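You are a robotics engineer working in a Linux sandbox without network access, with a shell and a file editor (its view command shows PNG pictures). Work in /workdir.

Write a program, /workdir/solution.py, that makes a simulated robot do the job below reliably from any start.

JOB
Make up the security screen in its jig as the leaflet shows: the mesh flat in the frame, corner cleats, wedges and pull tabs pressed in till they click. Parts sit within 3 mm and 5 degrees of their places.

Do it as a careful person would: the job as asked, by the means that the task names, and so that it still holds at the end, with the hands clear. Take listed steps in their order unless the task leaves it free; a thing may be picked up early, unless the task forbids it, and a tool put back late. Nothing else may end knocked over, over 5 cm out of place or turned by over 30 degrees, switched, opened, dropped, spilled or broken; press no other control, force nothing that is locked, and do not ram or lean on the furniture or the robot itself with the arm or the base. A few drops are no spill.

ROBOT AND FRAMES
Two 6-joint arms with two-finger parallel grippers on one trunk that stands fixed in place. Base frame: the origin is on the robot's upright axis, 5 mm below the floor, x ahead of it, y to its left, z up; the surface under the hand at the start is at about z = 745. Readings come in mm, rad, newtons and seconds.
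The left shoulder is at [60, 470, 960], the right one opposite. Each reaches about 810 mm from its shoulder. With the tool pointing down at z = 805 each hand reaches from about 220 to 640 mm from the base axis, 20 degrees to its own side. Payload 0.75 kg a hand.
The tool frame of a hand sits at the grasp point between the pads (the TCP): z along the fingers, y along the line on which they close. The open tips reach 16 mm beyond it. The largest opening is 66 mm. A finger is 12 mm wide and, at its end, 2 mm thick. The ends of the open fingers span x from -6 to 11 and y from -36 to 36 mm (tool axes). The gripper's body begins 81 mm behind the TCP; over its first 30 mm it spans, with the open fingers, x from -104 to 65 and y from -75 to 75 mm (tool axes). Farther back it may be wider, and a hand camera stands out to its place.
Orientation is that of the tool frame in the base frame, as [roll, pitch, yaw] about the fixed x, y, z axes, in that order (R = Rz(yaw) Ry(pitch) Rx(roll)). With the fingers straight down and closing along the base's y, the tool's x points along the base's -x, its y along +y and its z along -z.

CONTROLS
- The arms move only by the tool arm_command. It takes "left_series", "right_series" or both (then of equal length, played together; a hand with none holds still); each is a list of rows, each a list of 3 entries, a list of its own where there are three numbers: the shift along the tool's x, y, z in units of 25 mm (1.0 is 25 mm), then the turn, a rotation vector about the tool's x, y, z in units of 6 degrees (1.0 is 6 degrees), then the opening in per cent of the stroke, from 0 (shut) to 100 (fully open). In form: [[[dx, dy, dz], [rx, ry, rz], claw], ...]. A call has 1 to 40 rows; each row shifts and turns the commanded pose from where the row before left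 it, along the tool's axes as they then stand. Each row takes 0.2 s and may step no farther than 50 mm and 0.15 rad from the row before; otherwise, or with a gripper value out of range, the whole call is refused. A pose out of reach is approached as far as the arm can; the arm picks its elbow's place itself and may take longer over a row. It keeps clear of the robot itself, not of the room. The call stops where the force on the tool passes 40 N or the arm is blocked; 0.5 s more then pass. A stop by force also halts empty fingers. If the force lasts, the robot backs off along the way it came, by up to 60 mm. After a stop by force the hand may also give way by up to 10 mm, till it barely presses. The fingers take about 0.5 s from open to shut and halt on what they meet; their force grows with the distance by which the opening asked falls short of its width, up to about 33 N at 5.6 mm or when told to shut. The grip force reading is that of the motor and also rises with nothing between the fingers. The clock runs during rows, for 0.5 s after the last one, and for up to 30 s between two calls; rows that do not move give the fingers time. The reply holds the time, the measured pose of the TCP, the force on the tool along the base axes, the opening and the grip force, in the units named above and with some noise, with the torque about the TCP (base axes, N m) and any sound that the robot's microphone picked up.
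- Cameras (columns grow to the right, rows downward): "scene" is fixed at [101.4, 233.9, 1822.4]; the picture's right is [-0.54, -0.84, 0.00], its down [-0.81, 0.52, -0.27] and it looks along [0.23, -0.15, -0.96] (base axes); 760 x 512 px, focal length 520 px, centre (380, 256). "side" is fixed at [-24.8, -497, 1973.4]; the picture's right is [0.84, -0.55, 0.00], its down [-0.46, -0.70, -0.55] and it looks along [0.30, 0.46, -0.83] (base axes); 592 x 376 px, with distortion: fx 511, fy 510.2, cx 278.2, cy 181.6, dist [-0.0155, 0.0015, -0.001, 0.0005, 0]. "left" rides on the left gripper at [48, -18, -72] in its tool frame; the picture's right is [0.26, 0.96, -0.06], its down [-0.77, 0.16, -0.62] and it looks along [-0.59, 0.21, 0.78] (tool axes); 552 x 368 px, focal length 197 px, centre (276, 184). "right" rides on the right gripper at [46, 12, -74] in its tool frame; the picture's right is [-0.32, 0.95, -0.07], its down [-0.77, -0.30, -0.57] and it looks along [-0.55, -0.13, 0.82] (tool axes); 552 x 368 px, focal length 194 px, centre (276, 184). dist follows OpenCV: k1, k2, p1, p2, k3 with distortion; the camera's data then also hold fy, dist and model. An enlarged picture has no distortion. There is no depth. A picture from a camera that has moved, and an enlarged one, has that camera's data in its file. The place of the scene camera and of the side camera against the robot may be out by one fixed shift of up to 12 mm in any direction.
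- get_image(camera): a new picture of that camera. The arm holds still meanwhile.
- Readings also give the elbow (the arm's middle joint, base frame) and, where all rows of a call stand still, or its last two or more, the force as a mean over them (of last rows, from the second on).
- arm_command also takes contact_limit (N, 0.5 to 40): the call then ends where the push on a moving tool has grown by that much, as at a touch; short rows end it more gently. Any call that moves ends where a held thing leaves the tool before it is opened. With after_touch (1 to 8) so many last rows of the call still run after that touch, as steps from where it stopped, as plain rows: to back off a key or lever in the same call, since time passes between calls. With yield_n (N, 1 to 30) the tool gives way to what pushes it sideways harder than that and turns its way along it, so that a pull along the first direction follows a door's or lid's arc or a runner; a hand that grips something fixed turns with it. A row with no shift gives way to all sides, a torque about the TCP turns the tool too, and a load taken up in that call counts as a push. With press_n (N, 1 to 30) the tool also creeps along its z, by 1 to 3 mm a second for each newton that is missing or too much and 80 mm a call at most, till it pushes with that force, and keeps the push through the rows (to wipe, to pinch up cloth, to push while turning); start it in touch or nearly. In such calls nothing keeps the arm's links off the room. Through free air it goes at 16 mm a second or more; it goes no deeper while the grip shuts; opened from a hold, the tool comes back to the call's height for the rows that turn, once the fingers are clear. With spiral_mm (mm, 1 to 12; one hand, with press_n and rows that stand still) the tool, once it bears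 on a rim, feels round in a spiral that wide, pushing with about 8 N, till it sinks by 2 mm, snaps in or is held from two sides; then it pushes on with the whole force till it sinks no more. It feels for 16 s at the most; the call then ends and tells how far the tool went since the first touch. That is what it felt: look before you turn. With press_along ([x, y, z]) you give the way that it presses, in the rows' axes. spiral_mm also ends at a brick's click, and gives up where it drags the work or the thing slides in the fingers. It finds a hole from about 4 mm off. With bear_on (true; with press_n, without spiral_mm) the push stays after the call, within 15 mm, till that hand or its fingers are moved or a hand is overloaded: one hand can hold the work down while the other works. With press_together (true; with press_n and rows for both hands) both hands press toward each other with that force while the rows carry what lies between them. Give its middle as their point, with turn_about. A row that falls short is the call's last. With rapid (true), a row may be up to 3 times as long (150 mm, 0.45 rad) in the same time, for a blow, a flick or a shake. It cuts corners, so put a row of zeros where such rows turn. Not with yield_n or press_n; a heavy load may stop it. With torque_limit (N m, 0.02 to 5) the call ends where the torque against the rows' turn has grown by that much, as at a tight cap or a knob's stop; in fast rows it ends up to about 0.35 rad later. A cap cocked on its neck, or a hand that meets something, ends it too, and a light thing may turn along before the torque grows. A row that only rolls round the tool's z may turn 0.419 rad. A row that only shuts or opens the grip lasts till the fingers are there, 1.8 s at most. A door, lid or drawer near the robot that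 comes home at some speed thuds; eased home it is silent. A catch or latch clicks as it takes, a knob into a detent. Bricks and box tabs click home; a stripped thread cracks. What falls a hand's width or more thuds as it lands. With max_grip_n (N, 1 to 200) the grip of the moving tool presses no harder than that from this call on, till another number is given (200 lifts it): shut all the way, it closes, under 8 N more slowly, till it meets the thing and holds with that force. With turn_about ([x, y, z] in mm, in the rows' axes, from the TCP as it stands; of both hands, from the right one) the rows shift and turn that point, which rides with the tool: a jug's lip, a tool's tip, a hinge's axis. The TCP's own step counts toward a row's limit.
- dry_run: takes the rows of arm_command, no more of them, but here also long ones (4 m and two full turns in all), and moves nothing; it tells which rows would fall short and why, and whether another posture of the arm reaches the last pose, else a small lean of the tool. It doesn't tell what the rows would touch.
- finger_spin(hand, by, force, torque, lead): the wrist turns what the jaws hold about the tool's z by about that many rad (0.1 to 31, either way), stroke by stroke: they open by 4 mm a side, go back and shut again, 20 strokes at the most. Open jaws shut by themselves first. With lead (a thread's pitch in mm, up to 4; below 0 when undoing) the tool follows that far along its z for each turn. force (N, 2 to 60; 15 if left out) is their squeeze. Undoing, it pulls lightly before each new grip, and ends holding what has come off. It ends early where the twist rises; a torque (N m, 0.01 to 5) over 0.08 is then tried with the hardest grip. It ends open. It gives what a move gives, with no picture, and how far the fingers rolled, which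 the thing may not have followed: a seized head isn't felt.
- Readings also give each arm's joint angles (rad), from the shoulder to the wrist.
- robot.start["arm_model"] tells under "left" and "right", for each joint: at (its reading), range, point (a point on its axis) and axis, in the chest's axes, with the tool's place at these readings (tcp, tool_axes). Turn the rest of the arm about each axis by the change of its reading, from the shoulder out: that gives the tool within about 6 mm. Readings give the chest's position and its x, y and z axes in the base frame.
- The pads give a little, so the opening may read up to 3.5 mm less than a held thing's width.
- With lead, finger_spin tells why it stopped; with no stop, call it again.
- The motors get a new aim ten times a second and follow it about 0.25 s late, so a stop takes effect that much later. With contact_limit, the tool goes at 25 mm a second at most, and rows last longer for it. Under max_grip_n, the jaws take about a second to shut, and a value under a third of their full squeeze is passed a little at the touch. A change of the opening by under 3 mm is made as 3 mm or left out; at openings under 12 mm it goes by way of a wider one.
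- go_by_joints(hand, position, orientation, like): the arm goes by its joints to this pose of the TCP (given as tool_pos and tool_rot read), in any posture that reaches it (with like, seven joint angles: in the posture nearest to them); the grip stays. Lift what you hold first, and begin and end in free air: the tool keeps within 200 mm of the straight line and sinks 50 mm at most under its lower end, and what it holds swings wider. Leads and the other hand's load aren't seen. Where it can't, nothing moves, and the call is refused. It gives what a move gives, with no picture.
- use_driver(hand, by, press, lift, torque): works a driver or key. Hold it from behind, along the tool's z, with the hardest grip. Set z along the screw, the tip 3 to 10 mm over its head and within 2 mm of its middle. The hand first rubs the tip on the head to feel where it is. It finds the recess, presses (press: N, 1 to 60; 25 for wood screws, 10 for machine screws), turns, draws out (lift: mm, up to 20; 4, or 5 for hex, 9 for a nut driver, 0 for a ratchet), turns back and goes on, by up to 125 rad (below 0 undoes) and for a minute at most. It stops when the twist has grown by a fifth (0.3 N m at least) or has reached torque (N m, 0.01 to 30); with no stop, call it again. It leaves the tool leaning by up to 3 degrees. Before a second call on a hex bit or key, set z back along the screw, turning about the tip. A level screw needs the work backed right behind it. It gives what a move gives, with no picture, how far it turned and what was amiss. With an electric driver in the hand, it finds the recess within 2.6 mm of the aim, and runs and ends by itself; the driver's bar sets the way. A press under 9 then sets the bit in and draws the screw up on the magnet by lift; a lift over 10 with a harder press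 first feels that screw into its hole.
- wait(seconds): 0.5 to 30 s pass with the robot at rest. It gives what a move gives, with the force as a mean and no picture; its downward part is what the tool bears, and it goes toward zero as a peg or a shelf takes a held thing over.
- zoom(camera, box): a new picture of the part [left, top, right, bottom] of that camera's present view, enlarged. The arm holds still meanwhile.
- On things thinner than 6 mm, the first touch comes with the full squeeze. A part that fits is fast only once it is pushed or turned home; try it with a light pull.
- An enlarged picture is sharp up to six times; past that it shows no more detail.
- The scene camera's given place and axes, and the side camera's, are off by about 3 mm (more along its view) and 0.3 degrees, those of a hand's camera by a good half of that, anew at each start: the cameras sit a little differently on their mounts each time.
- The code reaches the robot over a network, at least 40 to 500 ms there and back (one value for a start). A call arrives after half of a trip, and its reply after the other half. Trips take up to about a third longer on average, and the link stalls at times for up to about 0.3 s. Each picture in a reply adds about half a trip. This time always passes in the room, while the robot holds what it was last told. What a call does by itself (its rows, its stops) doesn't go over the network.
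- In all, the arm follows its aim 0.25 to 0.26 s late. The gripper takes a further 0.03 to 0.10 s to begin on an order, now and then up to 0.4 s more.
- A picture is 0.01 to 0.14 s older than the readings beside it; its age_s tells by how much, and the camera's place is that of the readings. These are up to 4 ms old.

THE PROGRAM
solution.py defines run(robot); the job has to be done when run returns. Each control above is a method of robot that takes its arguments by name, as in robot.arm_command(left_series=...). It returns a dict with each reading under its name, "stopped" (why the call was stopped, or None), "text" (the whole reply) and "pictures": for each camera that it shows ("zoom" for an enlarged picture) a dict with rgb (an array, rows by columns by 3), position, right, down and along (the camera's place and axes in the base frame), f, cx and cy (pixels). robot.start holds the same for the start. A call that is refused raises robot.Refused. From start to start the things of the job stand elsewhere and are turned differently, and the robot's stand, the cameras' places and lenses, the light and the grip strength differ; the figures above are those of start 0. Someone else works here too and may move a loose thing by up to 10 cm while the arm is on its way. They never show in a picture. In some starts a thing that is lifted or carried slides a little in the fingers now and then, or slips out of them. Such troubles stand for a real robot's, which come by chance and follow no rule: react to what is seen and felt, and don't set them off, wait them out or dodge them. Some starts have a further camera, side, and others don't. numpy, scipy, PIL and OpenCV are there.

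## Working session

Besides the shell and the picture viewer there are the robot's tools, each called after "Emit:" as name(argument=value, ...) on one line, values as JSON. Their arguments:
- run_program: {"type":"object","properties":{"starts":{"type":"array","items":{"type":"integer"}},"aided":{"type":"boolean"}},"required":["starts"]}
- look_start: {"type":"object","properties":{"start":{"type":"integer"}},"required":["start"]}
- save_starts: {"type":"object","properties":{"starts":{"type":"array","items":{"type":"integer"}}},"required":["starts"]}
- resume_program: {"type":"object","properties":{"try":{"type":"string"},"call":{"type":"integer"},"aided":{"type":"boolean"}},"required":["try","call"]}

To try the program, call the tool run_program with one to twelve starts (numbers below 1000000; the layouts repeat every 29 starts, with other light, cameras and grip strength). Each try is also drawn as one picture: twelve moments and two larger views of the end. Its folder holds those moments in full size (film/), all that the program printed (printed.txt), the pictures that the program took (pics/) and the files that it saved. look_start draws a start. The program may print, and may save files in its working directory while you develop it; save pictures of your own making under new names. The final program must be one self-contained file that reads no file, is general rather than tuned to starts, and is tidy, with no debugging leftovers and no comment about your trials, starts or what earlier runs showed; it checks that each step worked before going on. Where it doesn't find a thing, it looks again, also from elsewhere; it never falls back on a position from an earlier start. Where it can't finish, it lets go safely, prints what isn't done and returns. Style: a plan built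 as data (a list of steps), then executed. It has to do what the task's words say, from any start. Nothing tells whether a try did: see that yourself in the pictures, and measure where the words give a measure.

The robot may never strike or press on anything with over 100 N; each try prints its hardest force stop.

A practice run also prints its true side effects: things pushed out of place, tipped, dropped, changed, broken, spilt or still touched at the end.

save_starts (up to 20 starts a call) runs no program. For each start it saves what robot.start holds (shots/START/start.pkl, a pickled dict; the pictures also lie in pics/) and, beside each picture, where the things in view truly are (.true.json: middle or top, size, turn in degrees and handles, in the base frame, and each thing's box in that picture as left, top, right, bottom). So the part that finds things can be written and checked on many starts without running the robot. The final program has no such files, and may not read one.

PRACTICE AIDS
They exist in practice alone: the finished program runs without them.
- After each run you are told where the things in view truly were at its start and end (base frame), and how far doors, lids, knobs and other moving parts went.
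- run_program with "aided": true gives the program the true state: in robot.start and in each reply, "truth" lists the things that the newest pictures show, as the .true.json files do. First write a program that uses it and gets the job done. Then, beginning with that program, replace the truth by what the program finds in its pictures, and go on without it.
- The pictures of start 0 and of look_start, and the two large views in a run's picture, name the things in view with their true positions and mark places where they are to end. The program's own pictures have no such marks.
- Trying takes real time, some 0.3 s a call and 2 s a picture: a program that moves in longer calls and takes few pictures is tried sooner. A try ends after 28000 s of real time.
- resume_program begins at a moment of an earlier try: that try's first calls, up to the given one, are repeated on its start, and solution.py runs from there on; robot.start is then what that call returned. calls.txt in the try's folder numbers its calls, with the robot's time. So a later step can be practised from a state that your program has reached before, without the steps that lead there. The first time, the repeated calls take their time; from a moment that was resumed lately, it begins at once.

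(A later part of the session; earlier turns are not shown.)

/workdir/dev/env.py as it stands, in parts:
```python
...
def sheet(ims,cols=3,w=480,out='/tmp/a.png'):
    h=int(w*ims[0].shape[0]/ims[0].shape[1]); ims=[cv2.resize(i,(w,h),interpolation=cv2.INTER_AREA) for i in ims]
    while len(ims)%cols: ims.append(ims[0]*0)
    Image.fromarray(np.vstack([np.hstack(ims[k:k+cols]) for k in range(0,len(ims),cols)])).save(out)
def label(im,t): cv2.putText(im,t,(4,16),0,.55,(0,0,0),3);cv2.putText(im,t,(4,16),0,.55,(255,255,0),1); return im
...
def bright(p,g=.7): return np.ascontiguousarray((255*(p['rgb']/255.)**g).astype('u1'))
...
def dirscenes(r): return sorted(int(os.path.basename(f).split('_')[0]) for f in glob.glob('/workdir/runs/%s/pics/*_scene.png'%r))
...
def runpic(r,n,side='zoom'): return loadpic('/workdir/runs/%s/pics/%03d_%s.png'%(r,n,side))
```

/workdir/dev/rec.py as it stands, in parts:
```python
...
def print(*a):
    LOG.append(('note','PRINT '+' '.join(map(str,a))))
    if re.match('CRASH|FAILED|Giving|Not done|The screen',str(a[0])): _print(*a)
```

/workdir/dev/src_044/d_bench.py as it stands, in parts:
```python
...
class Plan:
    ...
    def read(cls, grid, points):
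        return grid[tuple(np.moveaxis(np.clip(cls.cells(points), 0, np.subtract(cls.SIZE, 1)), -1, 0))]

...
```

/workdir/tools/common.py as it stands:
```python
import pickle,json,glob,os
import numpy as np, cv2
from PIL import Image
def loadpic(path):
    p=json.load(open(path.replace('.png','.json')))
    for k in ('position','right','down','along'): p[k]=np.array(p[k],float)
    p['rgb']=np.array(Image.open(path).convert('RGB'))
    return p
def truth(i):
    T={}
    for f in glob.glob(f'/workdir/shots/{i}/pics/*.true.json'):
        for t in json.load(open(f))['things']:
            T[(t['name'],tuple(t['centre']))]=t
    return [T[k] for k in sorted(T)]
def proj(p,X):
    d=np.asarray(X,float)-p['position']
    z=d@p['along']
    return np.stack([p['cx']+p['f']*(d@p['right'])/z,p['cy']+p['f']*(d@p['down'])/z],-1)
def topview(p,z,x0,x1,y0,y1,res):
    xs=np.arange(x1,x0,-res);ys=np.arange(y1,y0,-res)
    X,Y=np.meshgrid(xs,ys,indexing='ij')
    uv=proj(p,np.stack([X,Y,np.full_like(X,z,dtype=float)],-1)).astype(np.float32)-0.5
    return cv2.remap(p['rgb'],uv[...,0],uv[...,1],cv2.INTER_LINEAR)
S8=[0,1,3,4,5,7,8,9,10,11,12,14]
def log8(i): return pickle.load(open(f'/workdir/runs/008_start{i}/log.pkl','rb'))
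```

Emit:
run_program(starts=[487,466,474,481,484,459,460,461,462,463,464,465])

```text
start 487: the program ran to its end; ended at 1411 s after 843 calls; force stops 0; side effects: none; picture: runs/049_start487/film.png
truly, at the start (base frame, mm): long frame bar middle [628.0, 104.0, 742.0], turned 90.0 degrees; short frame bar middle [562.0, 219.0, 742.0], turned -79.0 degrees; long frame bar middle [461.0, 283.0, 742.0], turned 98.0 degrees; short frame bar middle [367.0, 212.0, 742.0], turned -52.0 degrees; steel mesh sheet middle [639.0, -298.0, 761.0], turned -56.0 degrees; corner cleat middle [230.0, 382.0, 743.0], turned -3.0 degrees; long mesh wedge middle [478.0, -389.0, 751.0], turned -99.0 degrees; corner cleat middle [362.0, -188.0, 743.0], turned -108.0 degrees; short mesh wedge middle [400.0, -377.0, 751.0], turned 81.0 degrees; pull tab middle [266.0, 191.0, 742.0], turned -13.0 degrees; corner cleat middle [276.0, 125.0, 743.0], turned -86.0 degrees; long mesh wedge middle [439.0, -383.0, 751.0], turned -99.0 degrees; corner cleat middle [293.0, 25.0, 743.0], turned -55.0 degrees; short mesh wedge middle [306.0, -338.0, 743.0], turned 98.0 degrees; pull tab middle [355.0, -110.0, 742.0], turned -9.0 degrees
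truly, at the end (base frame, mm): long frame bar middle [424.0, -55.0, 753.0], turned -83.0 degrees; short frame bar middle [502.0, -142.0, 753.0], turned 7.0 degrees; long frame bar middle [557.0, -39.0, 753.0], turned 97.0 degrees; short frame bar middle [479.0, 47.0, 753.0], turned -173.0 degrees; steel mesh sheet middle [491.0, -48.0, 758.0], turned -83.0 degrees; corner cleat middle [419.0, 34.0, 760.0], turned -173.0 degrees; long mesh wedge middle [552.0, -40.0, 760.0], turned -83.0 degrees; corner cleat middle [562.0, -129.0, 760.0], turned 7.0 degrees; short mesh wedge middle [501.0, -136.0, 760.0], turned 7.0 degrees; pull tab middle [503.0, -150.0, 766.0], turned 7.0 degrees; corner cleat middle [440.0, -143.0, 760.0], turned -83.0 degrees; long mesh wedge middle [430.0, -55.0, 760.0], turned 97.0 degrees; corner cleat middle [541.0, 49.0, 760.0], turned 97.0 degrees; short mesh wedge middle [480.0, 41.0, 760.0], turned -173.0 degrees; pull tab middle [478.0, 55.0, 766.0], turned 7.0 degrees
The screen is made up.

start 466: the program ran to its end; ended at 1515 s after 814 calls; force stops 0; side effects: none; picture: runs/049_start466/film.png
truly, at the start (base frame, mm): long frame bar middle [558.0, 411.0, 739.0], turned 94.0 degrees; short frame bar middle [372.0, 389.0, 739.0], turned -70.0 degrees; long frame bar middle [471.0, 357.0, 739.0], turned 94.0 degrees; short frame bar middle [315.0, 331.0, 739.0], turned -75.0 degrees; steel mesh sheet middle [626.0, -219.0, 758.0], turned 119.0 degrees; corner cleat middle [254.0, 313.0, 740.0], turned -76.0 degrees; long mesh wedge middle [454.0, -268.0, 749.0], turned -72.0 degrees; corner cleat middle [251.0, 171.0, 740.0], turned 22.0 degrees; short mesh wedge middle [372.0, -295.0,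 749.0], turned 108.0 degrees; pull tab middle [301.0, -131.0, 739.0], turned 56.0 degrees; corner cleat middle [326.0, 53.0, 740.0], turned 41.0 degrees; long mesh wedge middle [413.0, -282.0, 749.0], turned -72.0 degrees; corner cleat middle [305.0, 124.0, 740.0], turned -150.0 degrees; short mesh wedge middle [331.0, -309.0, 749.0], turned 108.0 degrees; pull tab middle [392.0, -116.0, 739.0], turned -54.0 degrees; wedge board middle [392.0, -289.0, 740.0], turned -72.0 degrees
truly, at the end (base frame, mm): long frame bar middle [406.0, 73.0, 752.0], turned -83.0 degrees; short frame bar middle [467.0, 185.0, 752.0], turned -173.0 degrees; long frame bar middle [554.0, 90.0, 752.0], turned 97.0 degrees; short frame bar middle [493.0, -23.0, 752.0], turned 7.0 degrees; steel mesh sheet middle [479.0, 81.0, 757.0], turned 97.0 degrees; corner cleat middle [400.0, 171.0, 759.0], turned -173.0 degrees; long mesh wedge middle [548.0, 89.0, 759.0], turned 97.0 degrees; corner cleat middle [424.0, -25.0, 759.0], turned -83.0 degrees; short mesh wedge middle [468.0, 179.0, 759.0], turned -173.0 degrees; pull tab middle [466.0, 195.0, 766.0], turned -173.0 degrees; corner cleat middle [559.0, -9.0, 759.0], turned 7.0 degrees; long mesh wedge middle [413.0, 73.0, 759.0], turned 97.0 degrees; corner cleat middle [536.0, 187.0, 759.0], turned 97.0 degrees; short mesh wedge middle [492.0, -16.0, 759.0], turned -173.0 degrees; pull tab middle [494.0, -32.0, 766.0], turned -174.0 degrees; pull handle box middle [427.0, -877.0, 746.0], turned -85.0 degrees
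right pull tab: the tab is tilted too far for this grip
The screen is made up.

start 474: the program ran to its end; ended at 1264 s after 808 calls; force stops 0; side effects: none; picture: runs/049_start474/film.png
truly, at the start (base frame, mm): long frame bar middle [403.0, 147.0, 751.0], turned -94.0 degrees; short frame bar middle [528.0, 226.0, 751.0], turned 76.0 degrees; long frame bar middle [474.0, 289.0, 751.0], turned -97.0 degrees; short frame bar middle [609.0, 137.0, 751.0], turned -98.0 degrees; steel mesh sheet middle [579.0, -419.0, 772.0], turned 116.0 degrees; corner cleat middle [352.0, -36.0, 752.0], turned -60.0 degrees; long mesh wedge middle [473.0, -448.0, 760.0], turned -93.0 degrees; corner cleat middle [321.0, 174.0, 752.0], turned 162.0 degrees; short mesh wedge middle [723.0, -388.0, 751.0], turned 63.0 degrees; pull tab middle [376.0, -169.0, 750.0], turned -151.0 degrees; corner cleat middle [329.0, 66.0, 752.0], turned -81.0 degrees; long mesh wedge middle [431.0, -454.0, 760.0], turned -93.0 degrees; corner cleat middle [595.0, -275.0, 752.0], turned -86.0 degrees; short mesh wedge middle [441.0, -286.0, 751.0], turned -10.0 degrees; pull tab middle [393.0, 315.0, 750.0], turned -90.0 degrees; wedge board middle [411.0, -445.0, 752.0], turned -93.0 degrees
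truly, at the end (base frame, mm): long frame bar middle [583.0, -106.0, 763.0], turned 90.0 degrees; short frame bar middle [511.0, -6.0, 763.0], turned -180.0 degrees; long frame bar middle [441.0, -107.0, 763.0], turned -90.0 degrees; short frame bar middle [512.0, -207.0, 763.0], turned 0.0 degrees; steel mesh sheet middle [511.0, -106.0, 768.0], turned 90.0 degrees; corner cleat middle [578.0, -201.0, 770.0], turned 0.0 degrees; long mesh wedge middle [447.0, -107.0, 770.0], turned 90.0 degrees; corner cleat middle [577.0, -11.0, 770.0], turned 90.0 degrees; short mesh wedge middle [511.0, -12.0, 770.0], turned 0.0 degrees; pull tab middle [511.0, 3.0, 776.0], turned 0.0 degrees; corner cleat middle [446.0, -12.0, 770.0], turned -179.0 degrees; long mesh wedge middle [577.0, -106.0, 770.0], turned 90.0 degrees; corner cleat middle [447.0, -201.0, 770.0], turned -90.0 degrees; short mesh wedge middle [512.0, -201.0, 770.0], turned 0.0 degrees; pull tab middle [512.0, -216.0, 776.0], turned 0.0 degrees; wedge board middle [409.0, -445.0, 752.0], turned -93.0 degrees
The screen is made up.

start 481: the program ran to its end; ended at 1963 s after 1117 calls; force stops 0; side effects: none; picture: runs/049_start481/film.png
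truly, at the start (base frame, mm): long frame bar middle [462.0, 310.0, 746.0], turned -134.0 degrees; short frame bar middle [509.0, 523.0, 746.0], turned -27.0 degrees; long frame bar middle [563.0, 288.0, 746.0], turned -98.0 degrees; short frame bar middle [711.0, 293.0, 746.0], turned -94.0 degrees; steel mesh sheet middle [600.0, -362.0, 765.0], turned 113.0 degrees; corner cleat middle [343.0, 378.0, 747.0], turned 168.0 degrees; long mesh wedge middle [462.0, -354.0, 756.0], turned -92.0 degrees; corner cleat middle [344.0, 296.0, 747.0], turned -83.0 degrees; short mesh wedge middle [436.0, -190.0, 747.0], turned -15.0 degrees; pull tab middle [371.0, -64.0, 746.0], turned 81.0 degrees; corner cleat middle [397.0, 182.0, 747.0], turned -152.0 degrees; long mesh wedge middle [417.0, -352.0, 756.0], turned -92.0 degrees; corner cleat middle [334.0, 54.0, 747.0], turned -96.0 degrees; short mesh wedge middle [328.0, -347.0, 756.0], turned 88.0 degrees; pull tab middle [340.0, -186.0, 746.0], turned 174.0 degrees; wedge board middle [395.0, -350.0, 747.0], turned -92.0 degrees
truly, at the end (base frame, mm): long frame bar middle [597.0, -8.0, 759.0], turned 88.0 degrees; short frame bar middle [525.0, 103.0, 759.0], turned 178.0 degrees; long frame bar middle [444.0, -2.0, 759.0], turned -92.0 degrees; short frame bar middle [517.0, -113.0, 759.0], turned -2.0 degrees; steel mesh sheet middle [520.0, -5.0, 765.0], turned 88.0 degrees; corner cleat middle [447.0, -104.0, 767.0], turned -92.0 degrees; long mesh wedge middle [591.0, -7.0, 767.0], turned -92.0 degrees; corner cleat middle [595.0, 95.0, 767.0], turned 88.0 degrees; short mesh wedge middle [517.0, -107.0, 767.0], turned -2.0 degrees; pull tab middle [525.0, 113.0, 774.0], turned -1.0 degrees; corner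 cleat middle [454.0, 100.0, 767.0], turned 178.0 degrees; long mesh wedge middle [451.0, -2.0, 767.0], turned 88.0 degrees; corner cleat middle [587.0, -109.0, 767.0], turned -2.0 degrees; short mesh wedge middle [524.0, 97.0, 767.0], turned -2.0 degrees; pull tab middle [516.0, -123.0, 774.0], turned -2.0 degrees; pull handle box middle [322.0, -944.0, 753.0], turned -94.0 degrees
near long bar: the long bar slipped out of the fingers
right short bar: the left arm does not reach that far
right short wedge: the short wedge is not where it was
The screen is made up.

start 484: the program ran to its end; ended at 2219 s after 1231 calls; force stops 0; side effects: none; picture: runs/049_start484/film.png
truly, at the start (base frame, mm): long frame bar middle [549.0, 100.0, 755.0], turned -60.0 degrees; short frame bar middle [364.0, 201.0, 755.0], turned -80.0 degrees; long frame bar middle [430.0, 162.0, 755.0], turned -86.0 degrees; short frame bar middle [310.0, 105.0, 755.0], turned -73.0 degrees; steel mesh sheet middle [519.0, -489.0, 774.0], turned 127.0 degrees; corner cleat middle [312.0, -322.0, 756.0], turned -119.0 degrees; long mesh wedge middle [627.0, -344.0, 756.0], turned -100.0 degrees; corner cleat middle [228.0, 147.0, 756.0], turned 18.0 degrees; short mesh wedge middle [306.0, -468.0, 765.0], turned 86.0 degrees; pull tab middle [240.0, 345.0, 755.0], turned 65.0 degrees; corner cleat middle [261.0, -69.0, 756.0], turned -62.0 degrees; long mesh wedge middle [349.0, -471.0, 765.0], turned -94.0 degrees; corner cleat middle [281.0, -168.0, 756.0], turned -179.0 degrees; short mesh wedge middle [263.0, -465.0, 765.0], turned 86.0 degrees; pull tab middle [288.0, -232.0, 755.0], turned 32.0 degrees; wedge board middle [327.0, -469.0, 756.0], turned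 -94.0 degrees
truly, at the end (base frame, mm): long frame bar middle [367.0, -165.0, 767.0], turned -85.0 degrees; short frame bar middle [449.0, -263.0, 767.0], turned 4.0 degrees; long frame bar middle [513.0, -154.0, 767.0], turned 95.0 degrees; short frame bar middle [432.0, -56.0, 767.0], turned -176.0 degrees; steel mesh sheet middle [440.0, -160.0, 773.0], turned 94.0 degrees; corner cleat middle [381.0, -262.0, 775.0], turned -85.0 degrees; long mesh wedge middle [507.0, -155.0, 775.0], turned -85.0 degrees; corner cleat middle [365.0, -67.0, 775.0], turned -175.0 degrees; short mesh wedge middle [448.0, -257.0, 775.0], turned -176.0 degrees; pull tab middle [431.0, -47.0, 781.0], turned -176.0 degrees; corner cleat middle [499.0, -57.0, 775.0], turned 95.0 degrees; long mesh wedge middle [373.0, -164.0, 775.0], turned 95.0 degrees; corner cleat middle [515.0, -252.0, 775.0], turned 4.0 degrees; short mesh wedge middle [432.0, -62.0, 775.0], turned -176.0 degrees; pull tab middle [449.0, -272.0, 781.0], turned -176.0 degrees; wedge board middle [329.0, -469.0, 756.0], turned -94.0 degrees
far long wedge: the long wedge does not go in
The screen is made up.

start 459: the program ran to its end; ended at 1399 s after 829 calls; force stops 1, the hardest at 45 N; side effects: none; picture: runs/049_start459/film.png
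truly, at the start (base frame, mm): long frame bar middle [680.0, 325.0, 748.0], turned -102.0 degrees; short frame bar middle [549.0, 326.0, 748.0], turned -87.0 degrees; long frame bar middle [461.0, 330.0, 748.0], turned -82.0 degrees; short frame bar middle [406.0, 281.0, 748.0], turned -85.0 degrees; steel mesh sheet middle [573.0, -274.0, 767.0], turned -78.0 degrees; corner cleat middle [341.0, 343.0, 749.0], turned -73.0 degrees; long mesh wedge middle [422.0, -312.0, 757.0], turned -70.0 degrees; corner cleat middle [275.0, 290.0, 749.0], turned -5.0 degrees; short mesh wedge middle [594.0, -126.0, 749.0], turned -176.0 degrees; pull tab middle [281.0, -19.0, 748.0], turned 32.0 degrees; corner cleat middle [278.0, 171.0, 749.0], turned -19.0 degrees; long mesh wedge middle [386.0, -332.0, 757.0], turned -70.0 degrees; corner cleat middle [584.0, 181.0, 749.0], turned -52.0 degrees; short mesh wedge middle [308.0, -355.0, 757.0], turned 110.0 degrees; pull tab middle [366.0, -142.0, 748.0], turned -121.0 degrees; wedge board middle [365.0, -334.0, 749.0], turned -70.0 degrees
truly, at the end (base frame, mm): long frame bar middle [408.0, 11.0, 760.0], turned -88.0 degrees; short frame bar middle [473.0, 112.0, 760.0], turned -178.0 degrees; long frame bar middle [546.0, 16.0, 760.0], turned 92.0 degrees; short frame bar middle [481.0, -85.0, 760.0], turned 2.0 degrees; steel mesh sheet middle [477.0, 13.0, 765.0], turned -88.0 degrees; corner cleat middle [544.0, -76.0, 767.0], turned 2.0 degrees; long mesh wedge middle [540.0, 16.0, 767.0], turned -88.0 degrees; corner cleat middle [410.0, 103.0, 767.0], turned -178.0 degrees; short mesh wedge middle [473.0, 106.0, 767.0], turned 2.0 degrees; pull tab middle [481.0, -94.0, 773.0], turned 2.0 degrees; corner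 cleat middle [537.0, 108.0, 767.0], turned 92.0 degrees; long mesh wedge middle [414.0, 11.0, 767.0], turned 92.0 degrees; corner cleat middle [417.0, -82.0, 767.0], turned -88.0 degrees; short mesh wedge middle [481.0, -79.0, 767.0], turned -178.0 degrees; pull tab middle [473.0, 121.0, 773.0], turned -178.0 degrees; pull handle box middle [348.0, -938.0, 754.0], turned -90.0 degrees
near long bar: the left arm does not reach that far
The screen is made up.

start 460: the program ran to its end; ended at 1607 s after 928 calls; force stops 1, the hardest at 40 N; side effects: none; picture: runs/049_start460/film.png
truly, at the start (base frame, mm): long frame bar middle [673.0, 284.0, 750.0], turned -169.0 degrees; short frame bar middle [441.0, 271.0, 750.0], turned -84.0 degrees; long frame bar middle [370.0, 293.0, 750.0], turned 96.0 degrees; short frame bar middle [520.0, 365.0, 750.0], turned 78.0 degrees; steel mesh sheet middle [623.0, -309.0, 772.0], turned 93.0 degrees; corner cleat middle [282.0, 466.0, 751.0], turned -108.0 degrees; long mesh wedge middle [569.0, -165.0, 751.0], turned -168.0 degrees; corner cleat middle [288.0, 292.0, 751.0], turned -104.0 degrees; short mesh wedge middle [364.0, -317.0, 759.0], turned 87.0 degrees; pull tab middle [294.0, -87.0, 750.0], turned 161.0 degrees; corner cleat middle [322.0, 80.0, 751.0], turned -49.0 degrees; long mesh wedge middle [405.0, -319.0, 759.0], turned -93.0 degrees; corner cleat middle [284.0, 212.0, 751.0], turned 155.0 degrees; short mesh wedge middle [275.0, -390.0, 751.0], turned -91.0 degrees; pull tab middle [347.0, -20.0, 750.0], turned -119.0 degrees; wedge board middle [385.0, -318.0, 751.0], turned -93.0 degrees
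truly, at the end (base frame, mm): long frame bar middle [554.0, 19.0, 762.0], turned 92.0 degrees; short frame bar middle [488.0, -83.0, 762.0], turned 2.0 degrees; long frame bar middle [414.0, 14.0, 762.0], turned -88.0 degrees; short frame bar middle [480.0, 115.0, 762.0], turned -178.0 degrees; steel mesh sheet middle [483.0, 16.0, 767.0], turned 92.0 degrees; corner cleat middle [416.0, 107.0, 769.0], turned -178.0 degrees; long mesh wedge middle [420.0, 14.0, 769.0], turned -88.0 degrees; corner cleat middle [545.0, 112.0, 769.0], turned 92.0 degrees; short mesh wedge middle [488.0, -77.0, 769.0], turned 2.0 degrees; pull tab middle [489.0, -92.0, 775.0], turned 2.0 degrees; corner cleat middle [552.0, -75.0, 769.0], turned 2.0 degrees; long mesh wedge middle [548.0, 19.0, 769.0], turned -88.0 degrees; corner cleat middle [423.0, -80.0, 769.0], turned -88.0 degrees; short mesh wedge middle [480.0, 109.0, 769.0], turned -178.0 degrees; pull tab middle [480.0, 125.0, 775.0], turned -178.0 degrees; pull handle box middle [352.0, -935.0, 758.0], turned -90.0 degrees
left pull tab: the tab was missed by the fingers
right pull tab: the tab is not where it was
The screen is made up.

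start 461: the program ran to its end; ended at 1689 s after 973 calls; force stops 0; side effects: none; picture: runs/049_start461/film.png
truly, at the start (base frame, mm): long frame bar middle [669.0, 181.0, 744.0], turned 94.0 degrees; short frame bar middle [489.0, 404.0, 744.0], turned 91.0 degrees; long frame bar middle [566.0, 282.0, 744.0], turned -86.0 degrees; short frame bar middle [421.0, 376.0, 744.0], turned -101.0 degrees; steel mesh sheet middle [568.0, -285.0, 762.0], turned 75.0 degrees; corner cleat middle [328.0, 496.0, 744.0], turned -21.0 degrees; long mesh wedge middle [427.0, -328.0, 754.0], turned -88.0 degrees; corner cleat middle [314.0, 239.0, 744.0], turned 165.0 degrees; short mesh wedge middle [338.0, -332.0, 754.0], turned 93.0 degrees; pull tab middle [305.0, -204.0, 743.0], turned 7.0 degrees; corner cleat middle [312.0, -86.0, 744.0], turned -146.0 degrees; long mesh wedge middle [382.0, -330.0, 754.0], turned -88.0 degrees; corner cleat middle [321.0, 5.0, 744.0], turned -57.0 degrees; short mesh wedge middle [304.0, -152.0, 744.0], turned -29.0 degrees; pull tab middle [423.0, 165.0, 743.0], turned 110.0 degrees; wedge board middle [360.0, -331.0, 745.0], turned -88.0 degrees
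truly, at the end (base frame, mm): long frame bar middle [417.0, -11.0, 756.0], turned -94.0 degrees; short frame bar middle [500.0, 92.0, 756.0], turned 177.0 degrees; long frame bar middle [570.0, -20.0, 756.0], turned 87.0 degrees; short frame bar middle [487.0, -124.0, 756.0], turned -3.0 degrees; steel mesh sheet middle [494.0, -15.0, 762.0], turned 87.0 degrees; corner cleat middle [430.0, 90.0, 764.0], turned 177.0 degrees; long mesh wedge middle [563.0, -20.0, 764.0], turned -93.0 degrees; corner cleat middle [417.0, -113.0, 764.0], turned -94.0 degrees; short mesh wedge middle [500.0, 86.0, 764.0], turned -3.0 degrees; pull tab middle [487.0, -134.0, 771.0], turned -3.0 degrees; corner cleat middle [558.0, -122.0, 764.0], turned -4.0 degrees; long mesh wedge middle [424.0, -11.0, 764.0], turned 86.0 degrees; corner cleat middle [570.0, 82.0, 764.0], turned 87.0 degrees; short mesh wedge middle [488.0, -117.0, 764.0], turned 177.0 degrees; pull tab middle [501.0, 102.0, 771.0], turned -3.0 degrees; pull handle box middle [269.0, -949.0, 751.0], turned -95.0 degrees
The screen is made up.

start 462: the program ran to its end; ended at 1713 s after 936 calls; force stops 0; side effects: none; picture: runs/049_start462/film.png
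truly, at the start (base frame, mm): long frame bar middle [568.0, 243.0, 753.0], turned -92.0 degrees; short frame bar middle [643.0, 244.0, 753.0], turned 81.0 degrees; long frame bar middle [360.0, 237.0, 753.0], turned -91.0 degrees; short frame bar middle [511.0, 280.0, 753.0], turned -86.0 degrees; steel mesh sheet middle [664.0, -350.0, 772.0], turned 90.0 degrees; corner cleat middle [235.0, 240.0, 754.0], turned 12.0 degrees; long mesh wedge middle [481.0, -393.0, 763.0], turned -93.0 degrees; corner cleat middle [334.0, 26.0, 754.0], turned -175.0 degrees; short mesh wedge middle [468.0, -227.0, 754.0], turned 17.0 degrees; pull tab middle [650.0, -211.0, 753.0], turned -31.0 degrees; corner cleat middle [418.0, 286.0, 754.0], turned 4.0 degrees; long mesh wedge middle [439.0, -391.0, 763.0], turned -93.0 degrees; corner cleat middle [336.0, -256.0, 754.0], turned 170.0 degrees; short mesh wedge middle [354.0, -387.0, 763.0], turned 87.0 degrees; pull tab middle [318.0, -99.0, 753.0], turned -39.0 degrees; wedge board middle [417.0, -390.0, 754.0], turned -93.0 degrees
truly, at the end (base frame, mm): long frame bar middle [434.0, -38.0, 765.0], turned -86.0 degrees; short frame bar middle [514.0, -135.0, 765.0], turned 5.0 degrees; long frame bar middle [578.0, -27.0, 765.0], turned 94.0 degrees; short frame bar middle [498.0, 70.0, 765.0], turned -176.0 degrees; steel mesh sheet middle [505.0, -33.0, 771.0], turned 94.0 degrees; corner cleat middle [432.0, 59.0, 773.0], turned -175.0 degrees; long mesh wedge middle [572.0, -28.0, 773.0], turned -86.0 degrees; corner cleat middle [447.0, -134.0, 773.0], turned -86.0 degrees; short mesh wedge middle [513.0, -129.0, 773.0], turned 5.0 degrees; pull tab middle [514.0, -145.0, 779.0], turned -176.0 degrees; corner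 cleat middle [565.0, 69.0, 773.0], turned 94.0 degrees; long mesh wedge middle [440.0, -38.0, 773.0], turned 94.0 degrees; corner cleat middle [580.0, -124.0, 773.0], turned 4.0 degrees; short mesh wedge middle [499.0, 63.0, 773.0], turned 4.0 degrees; pull tab middle [498.0, 79.0, 779.0], turned 5.0 degrees
far long bar: the long bar slipped out of the fingers
The screen is made up.

start 463: the program ran to its end; ended at 1346 s after 831 calls; force stops 2, the hardest at 40 N; side effects: none; picture: runs/049_start463/film.png
truly, at the start (base frame, mm): long frame bar middle [660.0, 279.0, 741.0], turned -118.0 degrees; short frame bar middle [436.0, 236.0, 741.0], turned -98.0 degrees; long frame bar middle [379.0, 228.0, 741.0], turned -98.0 degrees; short frame bar middle [532.0, 272.0, 741.0], turned -119.0 degrees; steel mesh sheet middle [526.0, -382.0, 762.0], turned -132.0 degrees; corner cleat middle [305.0, 380.0, 742.0], turned 174.0 degrees; long mesh wedge middle [397.0, -343.0, 751.0], turned -98.0 degrees; corner cleat middle [314.0, 294.0, 742.0], turned -94.0 degrees; short mesh wedge middle [314.0, -331.0, 751.0], turned 82.0 degrees; pull tab middle [265.0, -114.0, 741.0], turned -31.0 degrees; corner cleat middle [326.0, -128.0, 742.0], turned 4.0 degrees; long mesh wedge middle [356.0, -337.0, 751.0], turned -98.0 degrees; corner cleat middle [306.0, 8.0, 742.0], turned -67.0 degrees; short mesh wedge middle [272.0, -326.0, 751.0], turned 82.0 degrees; pull tab middle [297.0, 155.0, 741.0], turned -73.0 degrees; wedge board middle [335.0, -334.0, 742.0], turned -98.0 degrees
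truly, at the end (base frame, mm): long frame bar middle [399.0, -42.0, 753.0], turned -95.0 degrees; short frame bar middle [462.0, -150.0, 753.0], turned -5.0 degrees; long frame bar middle [542.0, -55.0, 753.0], turned 85.0 degrees; short frame bar middle [479.0, 53.0, 753.0], turned 175.0 degrees; steel mesh sheet middle [470.0, -48.0, 759.0], turned -95.0 degrees; corner cleat middle [397.0, -138.0, 760.0], turned -95.0 degrees; long mesh wedge middle [536.0, -54.0, 761.0], turned -95.0 degrees; corner cleat middle [413.0, 52.0, 760.0], turned 175.0 degrees; short mesh wedge middle [463.0, -144.0, 761.0], turned 175.0 degrees; pull tab middle [462.0, -159.0, 767.0], turned 175.0 degrees; corner cleat middle [529.0, -150.0, 760.0], turned -5.0 degrees; long mesh wedge middle [405.0, -43.0, 761.0], turned 85.0 degrees; corner cleat middle [544.0, 41.0, 760.0], turned 85.0 degrees; short mesh wedge middle [479.0, 47.0, 761.0], turned 175.0 degrees; pull tab middle [480.0, 62.0, 767.0], turned 175.0 degrees; pull handle box middle [224.0, -976.0, 748.0], turned -97.0 degrees
right pull tab: the right arm was stopped in row 1 (right hand): the force on the tool passed its limit at 40 N (the readings are from after the stop)
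The screen is made up.

start 464: the program ran to its end; ended at 1512 s after 795 calls; force stops 0; side effects: none; picture: runs/049_start464/film.png
truly, at the start (base frame, mm): long frame bar middle [674.0, 393.0, 752.0], turned 54.0 degrees; short frame bar middle [363.0, 419.0, 752.0], turned -74.0 degrees; long frame bar middle [510.0, 474.0, 752.0], turned -66.0 degrees; short frame bar middle [299.0, 354.0, 752.0], turned -75.0 degrees; steel mesh sheet middle [523.0, -199.0, 772.0], turned -80.0 degrees; corner cleat middle [291.0, 573.0, 753.0], turned 123.0 degrees; long mesh wedge middle [398.0, -227.0, 761.0], turned -85.0 degrees; corner cleat middle [224.0, 391.0, 753.0], turned 1.0 degrees; short mesh wedge middle [314.0, -235.0, 761.0], turned 95.0 degrees; pull tab middle [292.0, -7.0, 752.0], turned -11.0 degrees; corner cleat middle [287.0, 169.0, 753.0], turned 87.0 degrees; long mesh wedge middle [356.0, -231.0, 761.0], turned -85.0 degrees; corner cleat middle [252.0, 77.0, 753.0], turned 25.0 degrees; short mesh wedge middle [473.0, -65.0, 752.0], turned 3.0 degrees; pull tab middle [294.0, -72.0, 752.0], turned -77.0 degrees; wedge board middle [335.0, -233.0, 753.0], turned -85.0 degrees
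truly, at the end (base frame, mm): long frame bar middle [383.0, 97.0, 764.0], turned -85.0 degrees; short frame bar middle [446.0, 205.0, 764.0], turned -175.0 degrees; long frame bar middle [527.0, 110.0, 764.0], turned 95.0 degrees; short frame bar middle [465.0, 2.0, 764.0], turned 5.0 degrees; steel mesh sheet middle [455.0, 104.0, 769.0], turned -85.0 degrees; corner cleat middle [530.0, 13.0, 771.0], turned 5.0 degrees; long mesh wedge middle [390.0, 98.0, 771.0], turned -85.0 degrees; corner cleat middle [381.0, 193.0, 771.0], turned -175.0 degrees; short mesh wedge middle [447.0, 199.0, 771.0], turned 5.0 degrees; pull tab middle [445.0, 214.0, 778.0], turned 6.0 degrees; corner cleat middle [512.0, 205.0, 771.0], turned 95.0 degrees; long mesh wedge middle [521.0, 109.0, 771.0], turned -85.0 degrees; corner cleat middle [398.0, 2.0, 771.0], turned -85.0 degrees; short mesh wedge middle [464.0, 8.0, 771.0], turned 5.0 degrees; pull tab middle [466.0, -8.0, 778.0], turned 5.0 degrees; pull handle box middle [375.0, -853.0, 758.0], turned -87.0 degrees
left short bar: the short bar is not where it was
The screen is made up.

start 465: the program ran to its end; ended at 3728 s after 2710 calls; force stops 4, the hardest at 46 N; side effects: none; picture: runs/049_start465/film.png
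truly, at the start (base frame, mm): long frame bar middle [493.0, 303.0, 748.0], turned -98.0 degrees; short frame bar middle [563.0, 285.0, 748.0], turned 74.0 degrees; long frame bar middle [668.0, 284.0, 748.0], turned -92.0 degrees; short frame bar middle [376.0, 269.0, 748.0], turned -73.0 degrees; steel mesh sheet middle [599.0, -198.0, 770.0], turned -120.0 degrees; corner cleat middle [348.0, 444.0, 748.0], turned 139.0 degrees; long mesh wedge middle [466.0, -270.0, 757.0], turned -75.0 degrees; corner cleat middle [380.0, 41.0, 748.0], turned 116.0 degrees; short mesh wedge middle [390.0, -291.0, 757.0], turned 105.0 degrees; pull tab middle [313.0, 42.0, 747.0], turned -80.0 degrees; corner cleat middle [323.0, 258.0, 748.0], turned -85.0 degrees; long mesh wedge middle [428.0, -281.0, 757.0], turned -75.0 degrees; corner cleat middle [325.0, 177.0, 748.0], turned -179.0 degrees; short mesh wedge middle [353.0, -105.0, 748.0], turned 37.0 degrees; pull tab middle [377.0, 108.0, 747.0], turned 97.0 degrees; wedge board middle [409.0, -286.0, 748.0], turned -75.0 degrees
truly, at the end (base frame, mm): long frame bar middle [594.0, 14.0, 759.0], turned 95.0 degrees; short frame bar middle [517.0, 105.0, 759.0], turned -175.0 degrees; long frame bar middle [458.0, 3.0, 759.0], turned -85.0 degrees; short frame bar middle [534.0, -88.0, 759.0], turned 5.0 degrees; steel mesh sheet middle [525.0, 8.0, 764.0], turned -85.0 degrees; corner cleat middle [471.0, -88.0, 766.0], turned -85.0 degrees; long mesh wedge middle [463.0, 3.0, 766.0], turned 95.0 degrees; corner cleat middle [596.0, -76.0, 766.0], turned 5.0 degrees; short mesh wedge middle [518.0, 99.0, 766.0], turned -175.0 degrees; pull tab middle [516.0, 113.0, 772.0], turned -174.0 degrees; corner cleat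 middle [455.0, 94.0, 766.0], turned -175.0 degrees; long mesh wedge middle [588.0, 14.0, 766.0], turned 95.0 degrees; corner cleat middle [580.0, 105.0, 766.0], turned 95.0 degrees; short mesh wedge middle [534.0, -82.0, 766.0], turned 5.0 degrees; pull tab middle [535.0, -96.0, 772.0], turned 5.0 degrees
right short bar: the short bar does not go in
far right cleat: the cleat does not go in
far right cleat: the cleat does not go in
far right cleat: the cleat does not go in
far right cleat: the cleat does not go in
far right cleat: the cleat does not go in
The screen is made up.
```

```bash
cd /workdir; cmp solution.py runs/049_start465/solution.py && echo "solution.py is the file of run 049"; cp solution.py dev/solution_049.py; rm -rf dev/src_049; cp -r src dev/src_049; cat dev/measure.py; head -2 dev/ends041.txt
```

```text
solution.py is the file of run 049
import sys, numpy as np
# kind letters: L long bar, S short bar, M mesh, C cleat, W long wedge, w short wedge, T tab;  x y z turn
NOM={'L':([(0,72),(0,-72)],0),'S':([(102,0),(-102,0)],0),'M':([(0,0)],5.4),
     'C':([(a*95.7,b*65.7) for a in(1,-1) for b in(1,-1)],7),'W':([(0,65.9),(0,-65.9)],7.5),
     'w':([(95.9,0),(-95.9,0)],7.5),'T':([(111.4,0),(-111.4,0)],13.5)}
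for line in open(sys.argv[1]):
    name,rest=line.split(':'); P=[(p.split()[0],np.array(p.split()[1:],float)) for p in rest.split(';')]
    bars=[v for k,v in P if k in'LS']; c=np.mean(bars,0)[:3]; S=[v for k,v in P if k=='S']
    d=(S[0]-S[1])[:2]; s=np.linalg.norm(d)/204; a=np.arctan2(d[1],d[0]); R=np.array([[np.cos(a),np.sin(a)],[-np.sin(a),np.cos(a)]])
    side=hi=ang=0; used=set()
    for k,v in P:
        e=np.linalg.norm(np.array(NOM[k][0])*s-R@(v[:2]-c[:2]),axis=1); used.add((k,e.argmin()))
        side=max(side,e.min()); hi=max(hi,abs(v[2]-c[2]-NOM[k][1]*s)); ang=max(ang,abs((v[3]-np.degrees(a)+45)%90-45))
    print(name,'seats filled',len(used),'scale %.3f  worst: sideways %.1f mm, height %.1f mm, turn %.1f deg'%(s,side,hi,ang))
348:L 383 97 764 -85;S 446 205 764 -175;L 527 110 764 95;S 465 2 764 5;M 455 104 769 -85;C 530 14 771 5;W 389 98 771 -85;C 380 193 771 -175;w 446 199 771 -175;T 445 214 778 -175;C 513 205 771 95;W 521 109 771 -85;C 398 2 771 -85;w 464 8 771 -175;T 466 -7 778 5
352:L 579 15 756 89;S 507 -84 756 -1;L 438 17 756 -91;S 510 116 756 179;M 508 16 761 -91;C 442 -77 763 -91;W 573 15 763 -91;C 575 109 763 89;w 507 -78 763 -1;T 507 -93 769 179;C 445 111 763 179;W 444 17 763 -91;C 572 -79 763 -1;w 510 110 763 -1;T 510 125 769 179
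```

```bash
cd /workdir && cat > dev/ends049.txt <<'EOF'
487:L 424 -55 753 -83;S 502 -142 753 7;L 557 -39 753 97;S 479 47 753 -173;M 491 -48 758 -83;C 419 34 760 -173;W 552 -40 760 -83;C 562 -129 760 7;w 501 -136 760 7;T 503 -150 766 7;C 440 -143 760 -83;W 430 -55 760 97;C 541 49 760 97;w 480 41 760 -173;T 478 55 766 7
466:L 406 73 752 -83;S 467 185 752 -173;L 554 90 752 97;S 493 -23 752 7;M 479 81 757 97;C 400 171 759 -173;W 548 89 759 97;C 424 -25 759 -83;w 468 179 759 -173;T 466 195 766 -173;C 559 -9 759 7;W 413 73 759 97;C 536 187 759 97;w 492 -16 759 -173;T 494 -32 766 -174
474:L 583 -106 763 90;S 511 -6 763 -180;L 441 -107 763 -90;S 512 -207 763 0;M 511 -106 768 90;C 578 -201 770 0;W 447 -107 770 90;C 577 -11 770 90;w 511 -12 770 0;T 511 3 776 0;C 446 -12 770 -179;W 577 -106 770 90;C 447 -201 770 -90;w 512 -201 770 0;T 512 -216 776 0
481:L 597 -8 759 88;S 525 103 759 178;L 444 -2 759 -92;S 517 -113 759 -2;M 520 -5 765 88;C 447 -104 767 -92;W 591 -7 767 -92;C 595 95 767 88;w 517 -107 767 -2;T 525 113 774 -1;C 454 100 767 178;W 451 -2 767 88;C 587 -109 767 -2;w 524 97 767 -2;T 516 -123 774 -2
484:L 367 -165 767 -85;S 449 -263 767 4;L 513 -154 767 95;S 432 -56 767 -176;M 440 -160 773 94;C 381 -262 775 -85;W 507 -155 775 -85;C 365 -67 775 -175;w 448 -257 775 -176;T 431 -47 781 -176;C 499 -57 775 95;W 373 -164 775 95;C 515 -252 775 4;w 432 -62 775 -176;T 449 -272 781 -176
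459:L 408 11 760 -88;S 473 112 760 -178;L 546 16 760 92;S 481 -85 760 2;M 477 13 765 -88;C 544 -76 767 2;W 540 16 767 -88;C 410 103 767 -178;w 473 106 767 2;T 481 -94 773 2;C 537 108 767 92;W 414 11 767 92;C 417 -82 767 -88;w 481 -79 767 -178;T 473 121 773 -178
460:L 554 19 762 92;S 488 -83 762 2;L 414 14 762 -88;S 480 115 762 -178;M 483 16 767 92;C 416 107 769 -178;W 420 14 769 -88;C 545 112 769 92;w 488 -77 769 2;T 489 -92 775 2;C 552 -75 769 2;W 548 19 769 -88;C 423 -80 769 -88;w 480 109 769 -178;T 480 125 775 -178
461:L 417 -11 756 -94;S 500 92 756 177;L 570 -20 756 87;S 487 -124 756 -3;M 494 -15 762 87;C 430 90 764 177;W 563 -20 764 -93;C 417 -113 764 -94;w 500 86 764 -3;T 487 -134 771 -3;C 558 -122 764 -4;W 424 -11 764 86;C 570 82 764 87;w 488 -117 764 177;T 501 102 771 -3
462:L 434 -38 765 -86;S 514 -135 765 5;L 578 -27 765 94;S 498 70 765 -176;M 505 -33 771 94;C 432 59 773 -175;W 572 -28 773 -86;C 447 -134 773 -86;w 513 -129 773 5;T 514 -145 779 -176;C 565 69 773 94;W 440 -38 773 94;C 580 -124 773 4;w 499 63 773 4;T 498 79 779 5
463:L 399 -42 753 -95;S 462 -150 753 -5;L 542 -55 753 85;S 479 53 753 175;M 470 -48 759 -95;C 397 -138 760 -95;W 536 -54 761 -95;C 413 52 760 175;w 463 -144 761 175;T 462 -159 767 175;C 529 -150 760 -5;W 405 -43 761 85;C 544 41 760 85;w 479 47 761 175;T 480 62 767 175
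464:L 383 97 764 -85;S 446 205 764 -175;L 527 110 764 95;S 465 2 764 5;M 455 104 769 -85;C 530 13 771 5;W 390 98 771 -85;C 381 193 771 -175;w 447 199 771 5;T 445 214 778 6;C 512 205 771 95;W 521 109 771 -85;C 398 2 771 -85;w 464 8 771 5;T 466 -8 778 5
465:L 594 14 759 95;S 517 105 759 -175;L 458 3 759 -85;S 534 -88 759 5;M 525 8 764 -85;C 471 -88 766 -85;W 463 3 766 95;C 596 -76 766 5;w 518 99 766 -175;T 516 113 772 -174;C 455 94 766 -175;W 588 14 766 95;C 580 105 766 95;w 534 -82 766 5;T 535 -96 772 5
EOF
python3 dev/measure.py dev/ends049.txt; cat > /tmp/t9.py <<'EOF'
exec(open('/workdir/dev/env.py').read())
r='049_start465'
P=sorted((int(os.path.basename(p).split('_')[0]),os.path.basename(p).split('_')[1][0]) for p in glob.glob('/workdir/runs/%s/pics/*.png'%r))
print(dirscenes(r),len(P)); print(sorted(os.listdir('/workdir/runs/%s/film'%r)))
ims=[]
for s in (487,466,474,481,484,459,460,461,462,463,464,465):
    f=sorted(glob.glob('/workdir/runs/049_start%d/film/*.png'%s))[-1]; im=np.array(Image.open(f).convert('RGB')); ims.append(label(cv2.resize(im,(480,330),interpolation=cv2.INTER_AREA),str(s)))
print(im.shape); sheet(ims,4,450)
EOF
python3 /tmp/t9.py
```

```text
487 seats filled 15 scale 0.933  worst: sideways 1.0 mm, height 0.5 mm, turn 0.1 deg
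466 seats filled 15 scale 1.028  worst: sideways 1.2 mm, height 0.7 mm, turn 1.1 deg
474 seats filled 15 scale 0.985  worst: sideways 1.3 mm, height 0.4 mm, turn 0.7 deg
481 seats filled 15 scale 1.060  worst: sideways 1.6 mm, height 0.7 mm, turn 1.1 deg
484 seats filled 15 scale 1.018  worst: sideways 1.1 mm, height 0.9 mm, turn 0.7 deg
459 seats filled 15 scale 0.966  worst: sideways 0.6 mm, height 0.2 mm, turn 0.3 deg
460 seats filled 15 scale 0.971  worst: sideways 1.3 mm, height 0.3 mm, turn 0.3 deg
461 seats filled 15 scale 1.061  worst: sideways 1.3 mm, height 0.7 mm, turn 0.6 deg
462 seats filled 15 scale 1.008  worst: sideways 1.1 mm, height 0.9 mm, turn 0.5 deg
463 seats filled 15 scale 0.999  worst: sideways 1.4 mm, height 0.6 mm, turn 0.2 deg
464 seats filled 15 scale 0.999  worst: sideways 1.5 mm, height 0.5 mm, turn 0.7 deg
465 seats filled 15 scale 0.950  worst: sideways 1.0 mm, height 0.4 mm, turn 1.0 deg
[0, 6, 8, 107, 141, 175, 754, 989, 1055, 1356, 1473, 1611, 1850, 1941, 2033, 2079, 2127, 2221, 2370, 2451, 2533, 2629, 2707] 546
['00_0s.png', '01_111s.png', '02_245s.png', '03_563s.png', '04_856s.png', '05_1210s.png', '06_1694s.png', '07_2046s.png', '08_2475s.png', '09_2890s.png', '10_3226s.png', '11_3728s.png']
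(400, 640, 3)
```

View /tmp/a.png

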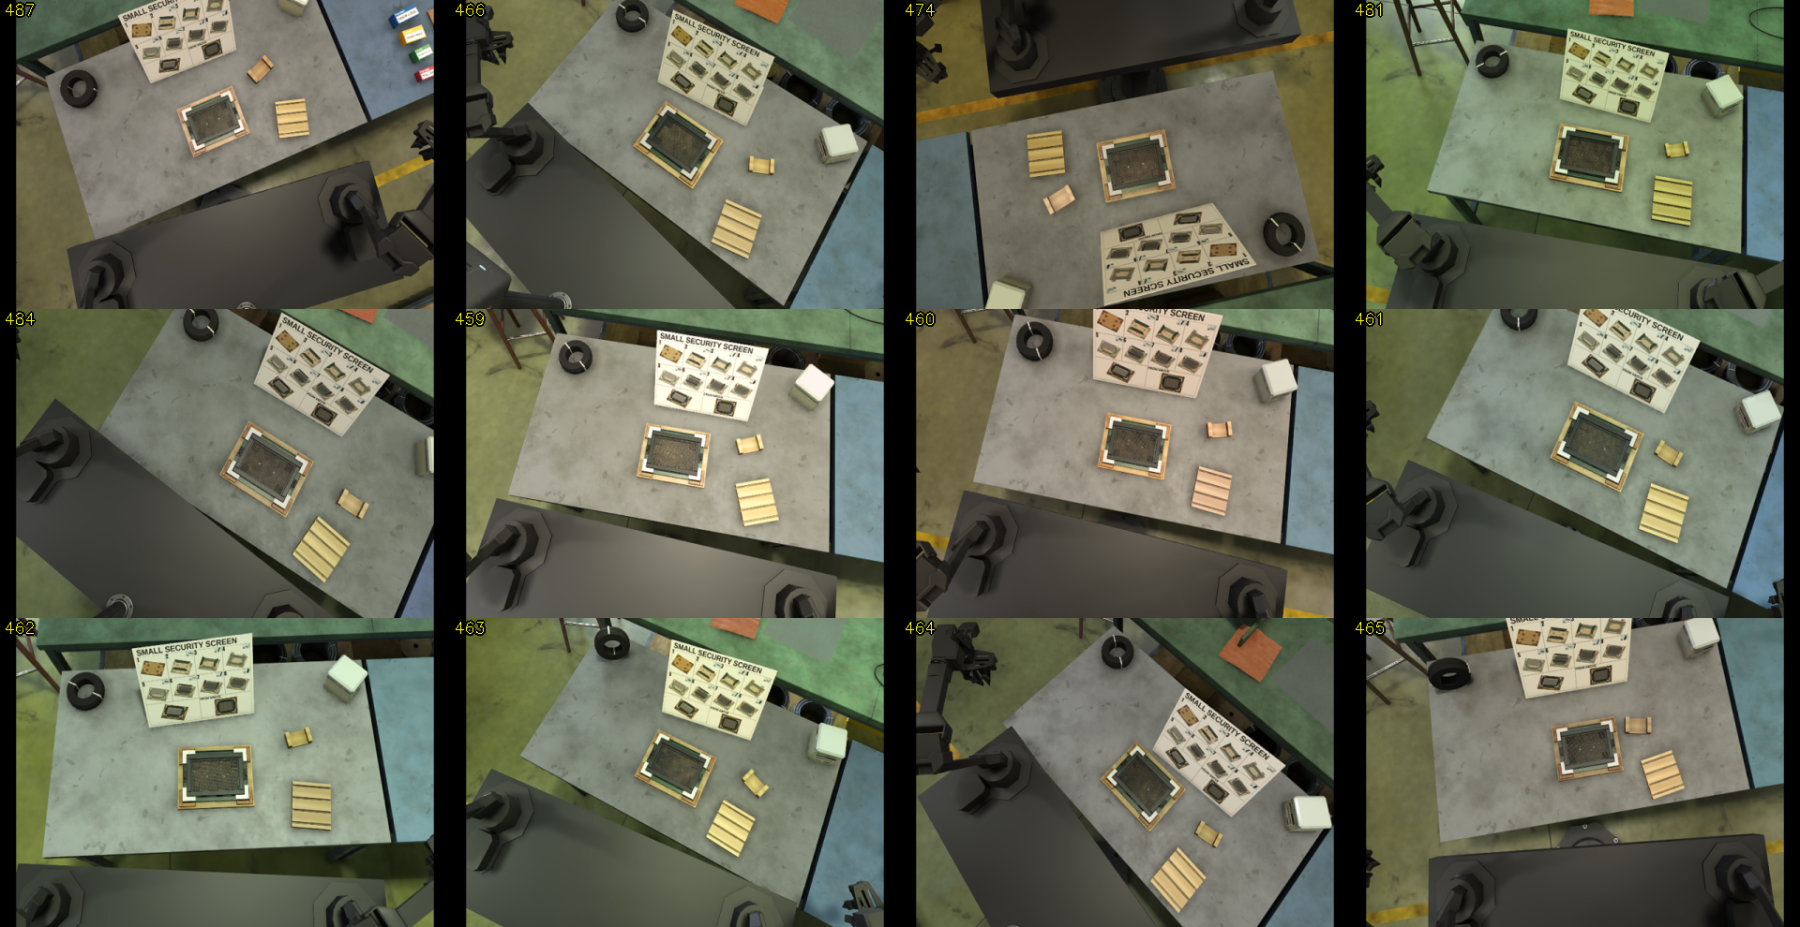

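```bash
cd /workdir && cat > /tmp/t10.py <<'EOF'
exec(open('/workdir/dev/env.py').read())
r='049_start465'
P=sorted((int(os.path.basename(p).split('_')[0]),os.path.basename(p).split('_')[1][:-4]) for p in glob.glob('/workdir/runs/%s/pics/*.png'%r))
print(' '.join('%d%s'%(n,s[0]) for n,s in P if 1050<n<1130))
ims=[]
for t in (400,1085,1100,1400,1700,1830):
    n,s=min((p for p in P if p[1] in('left','right')),key=lambda p:abs(p[0]-t)); ims.append(label(bright(runpic(r,n,s)),'%d %s'%(n,s)))
sheet(ims,3,552)
EOF
python3 /tmp/t10.py
```

```text
1055s 1058r 1060r 1071r 1073r 1077r 1080r 1085r 1089r 1093r 1097r 1104r 1107r 1110r 1116r 1123r 1126r
```

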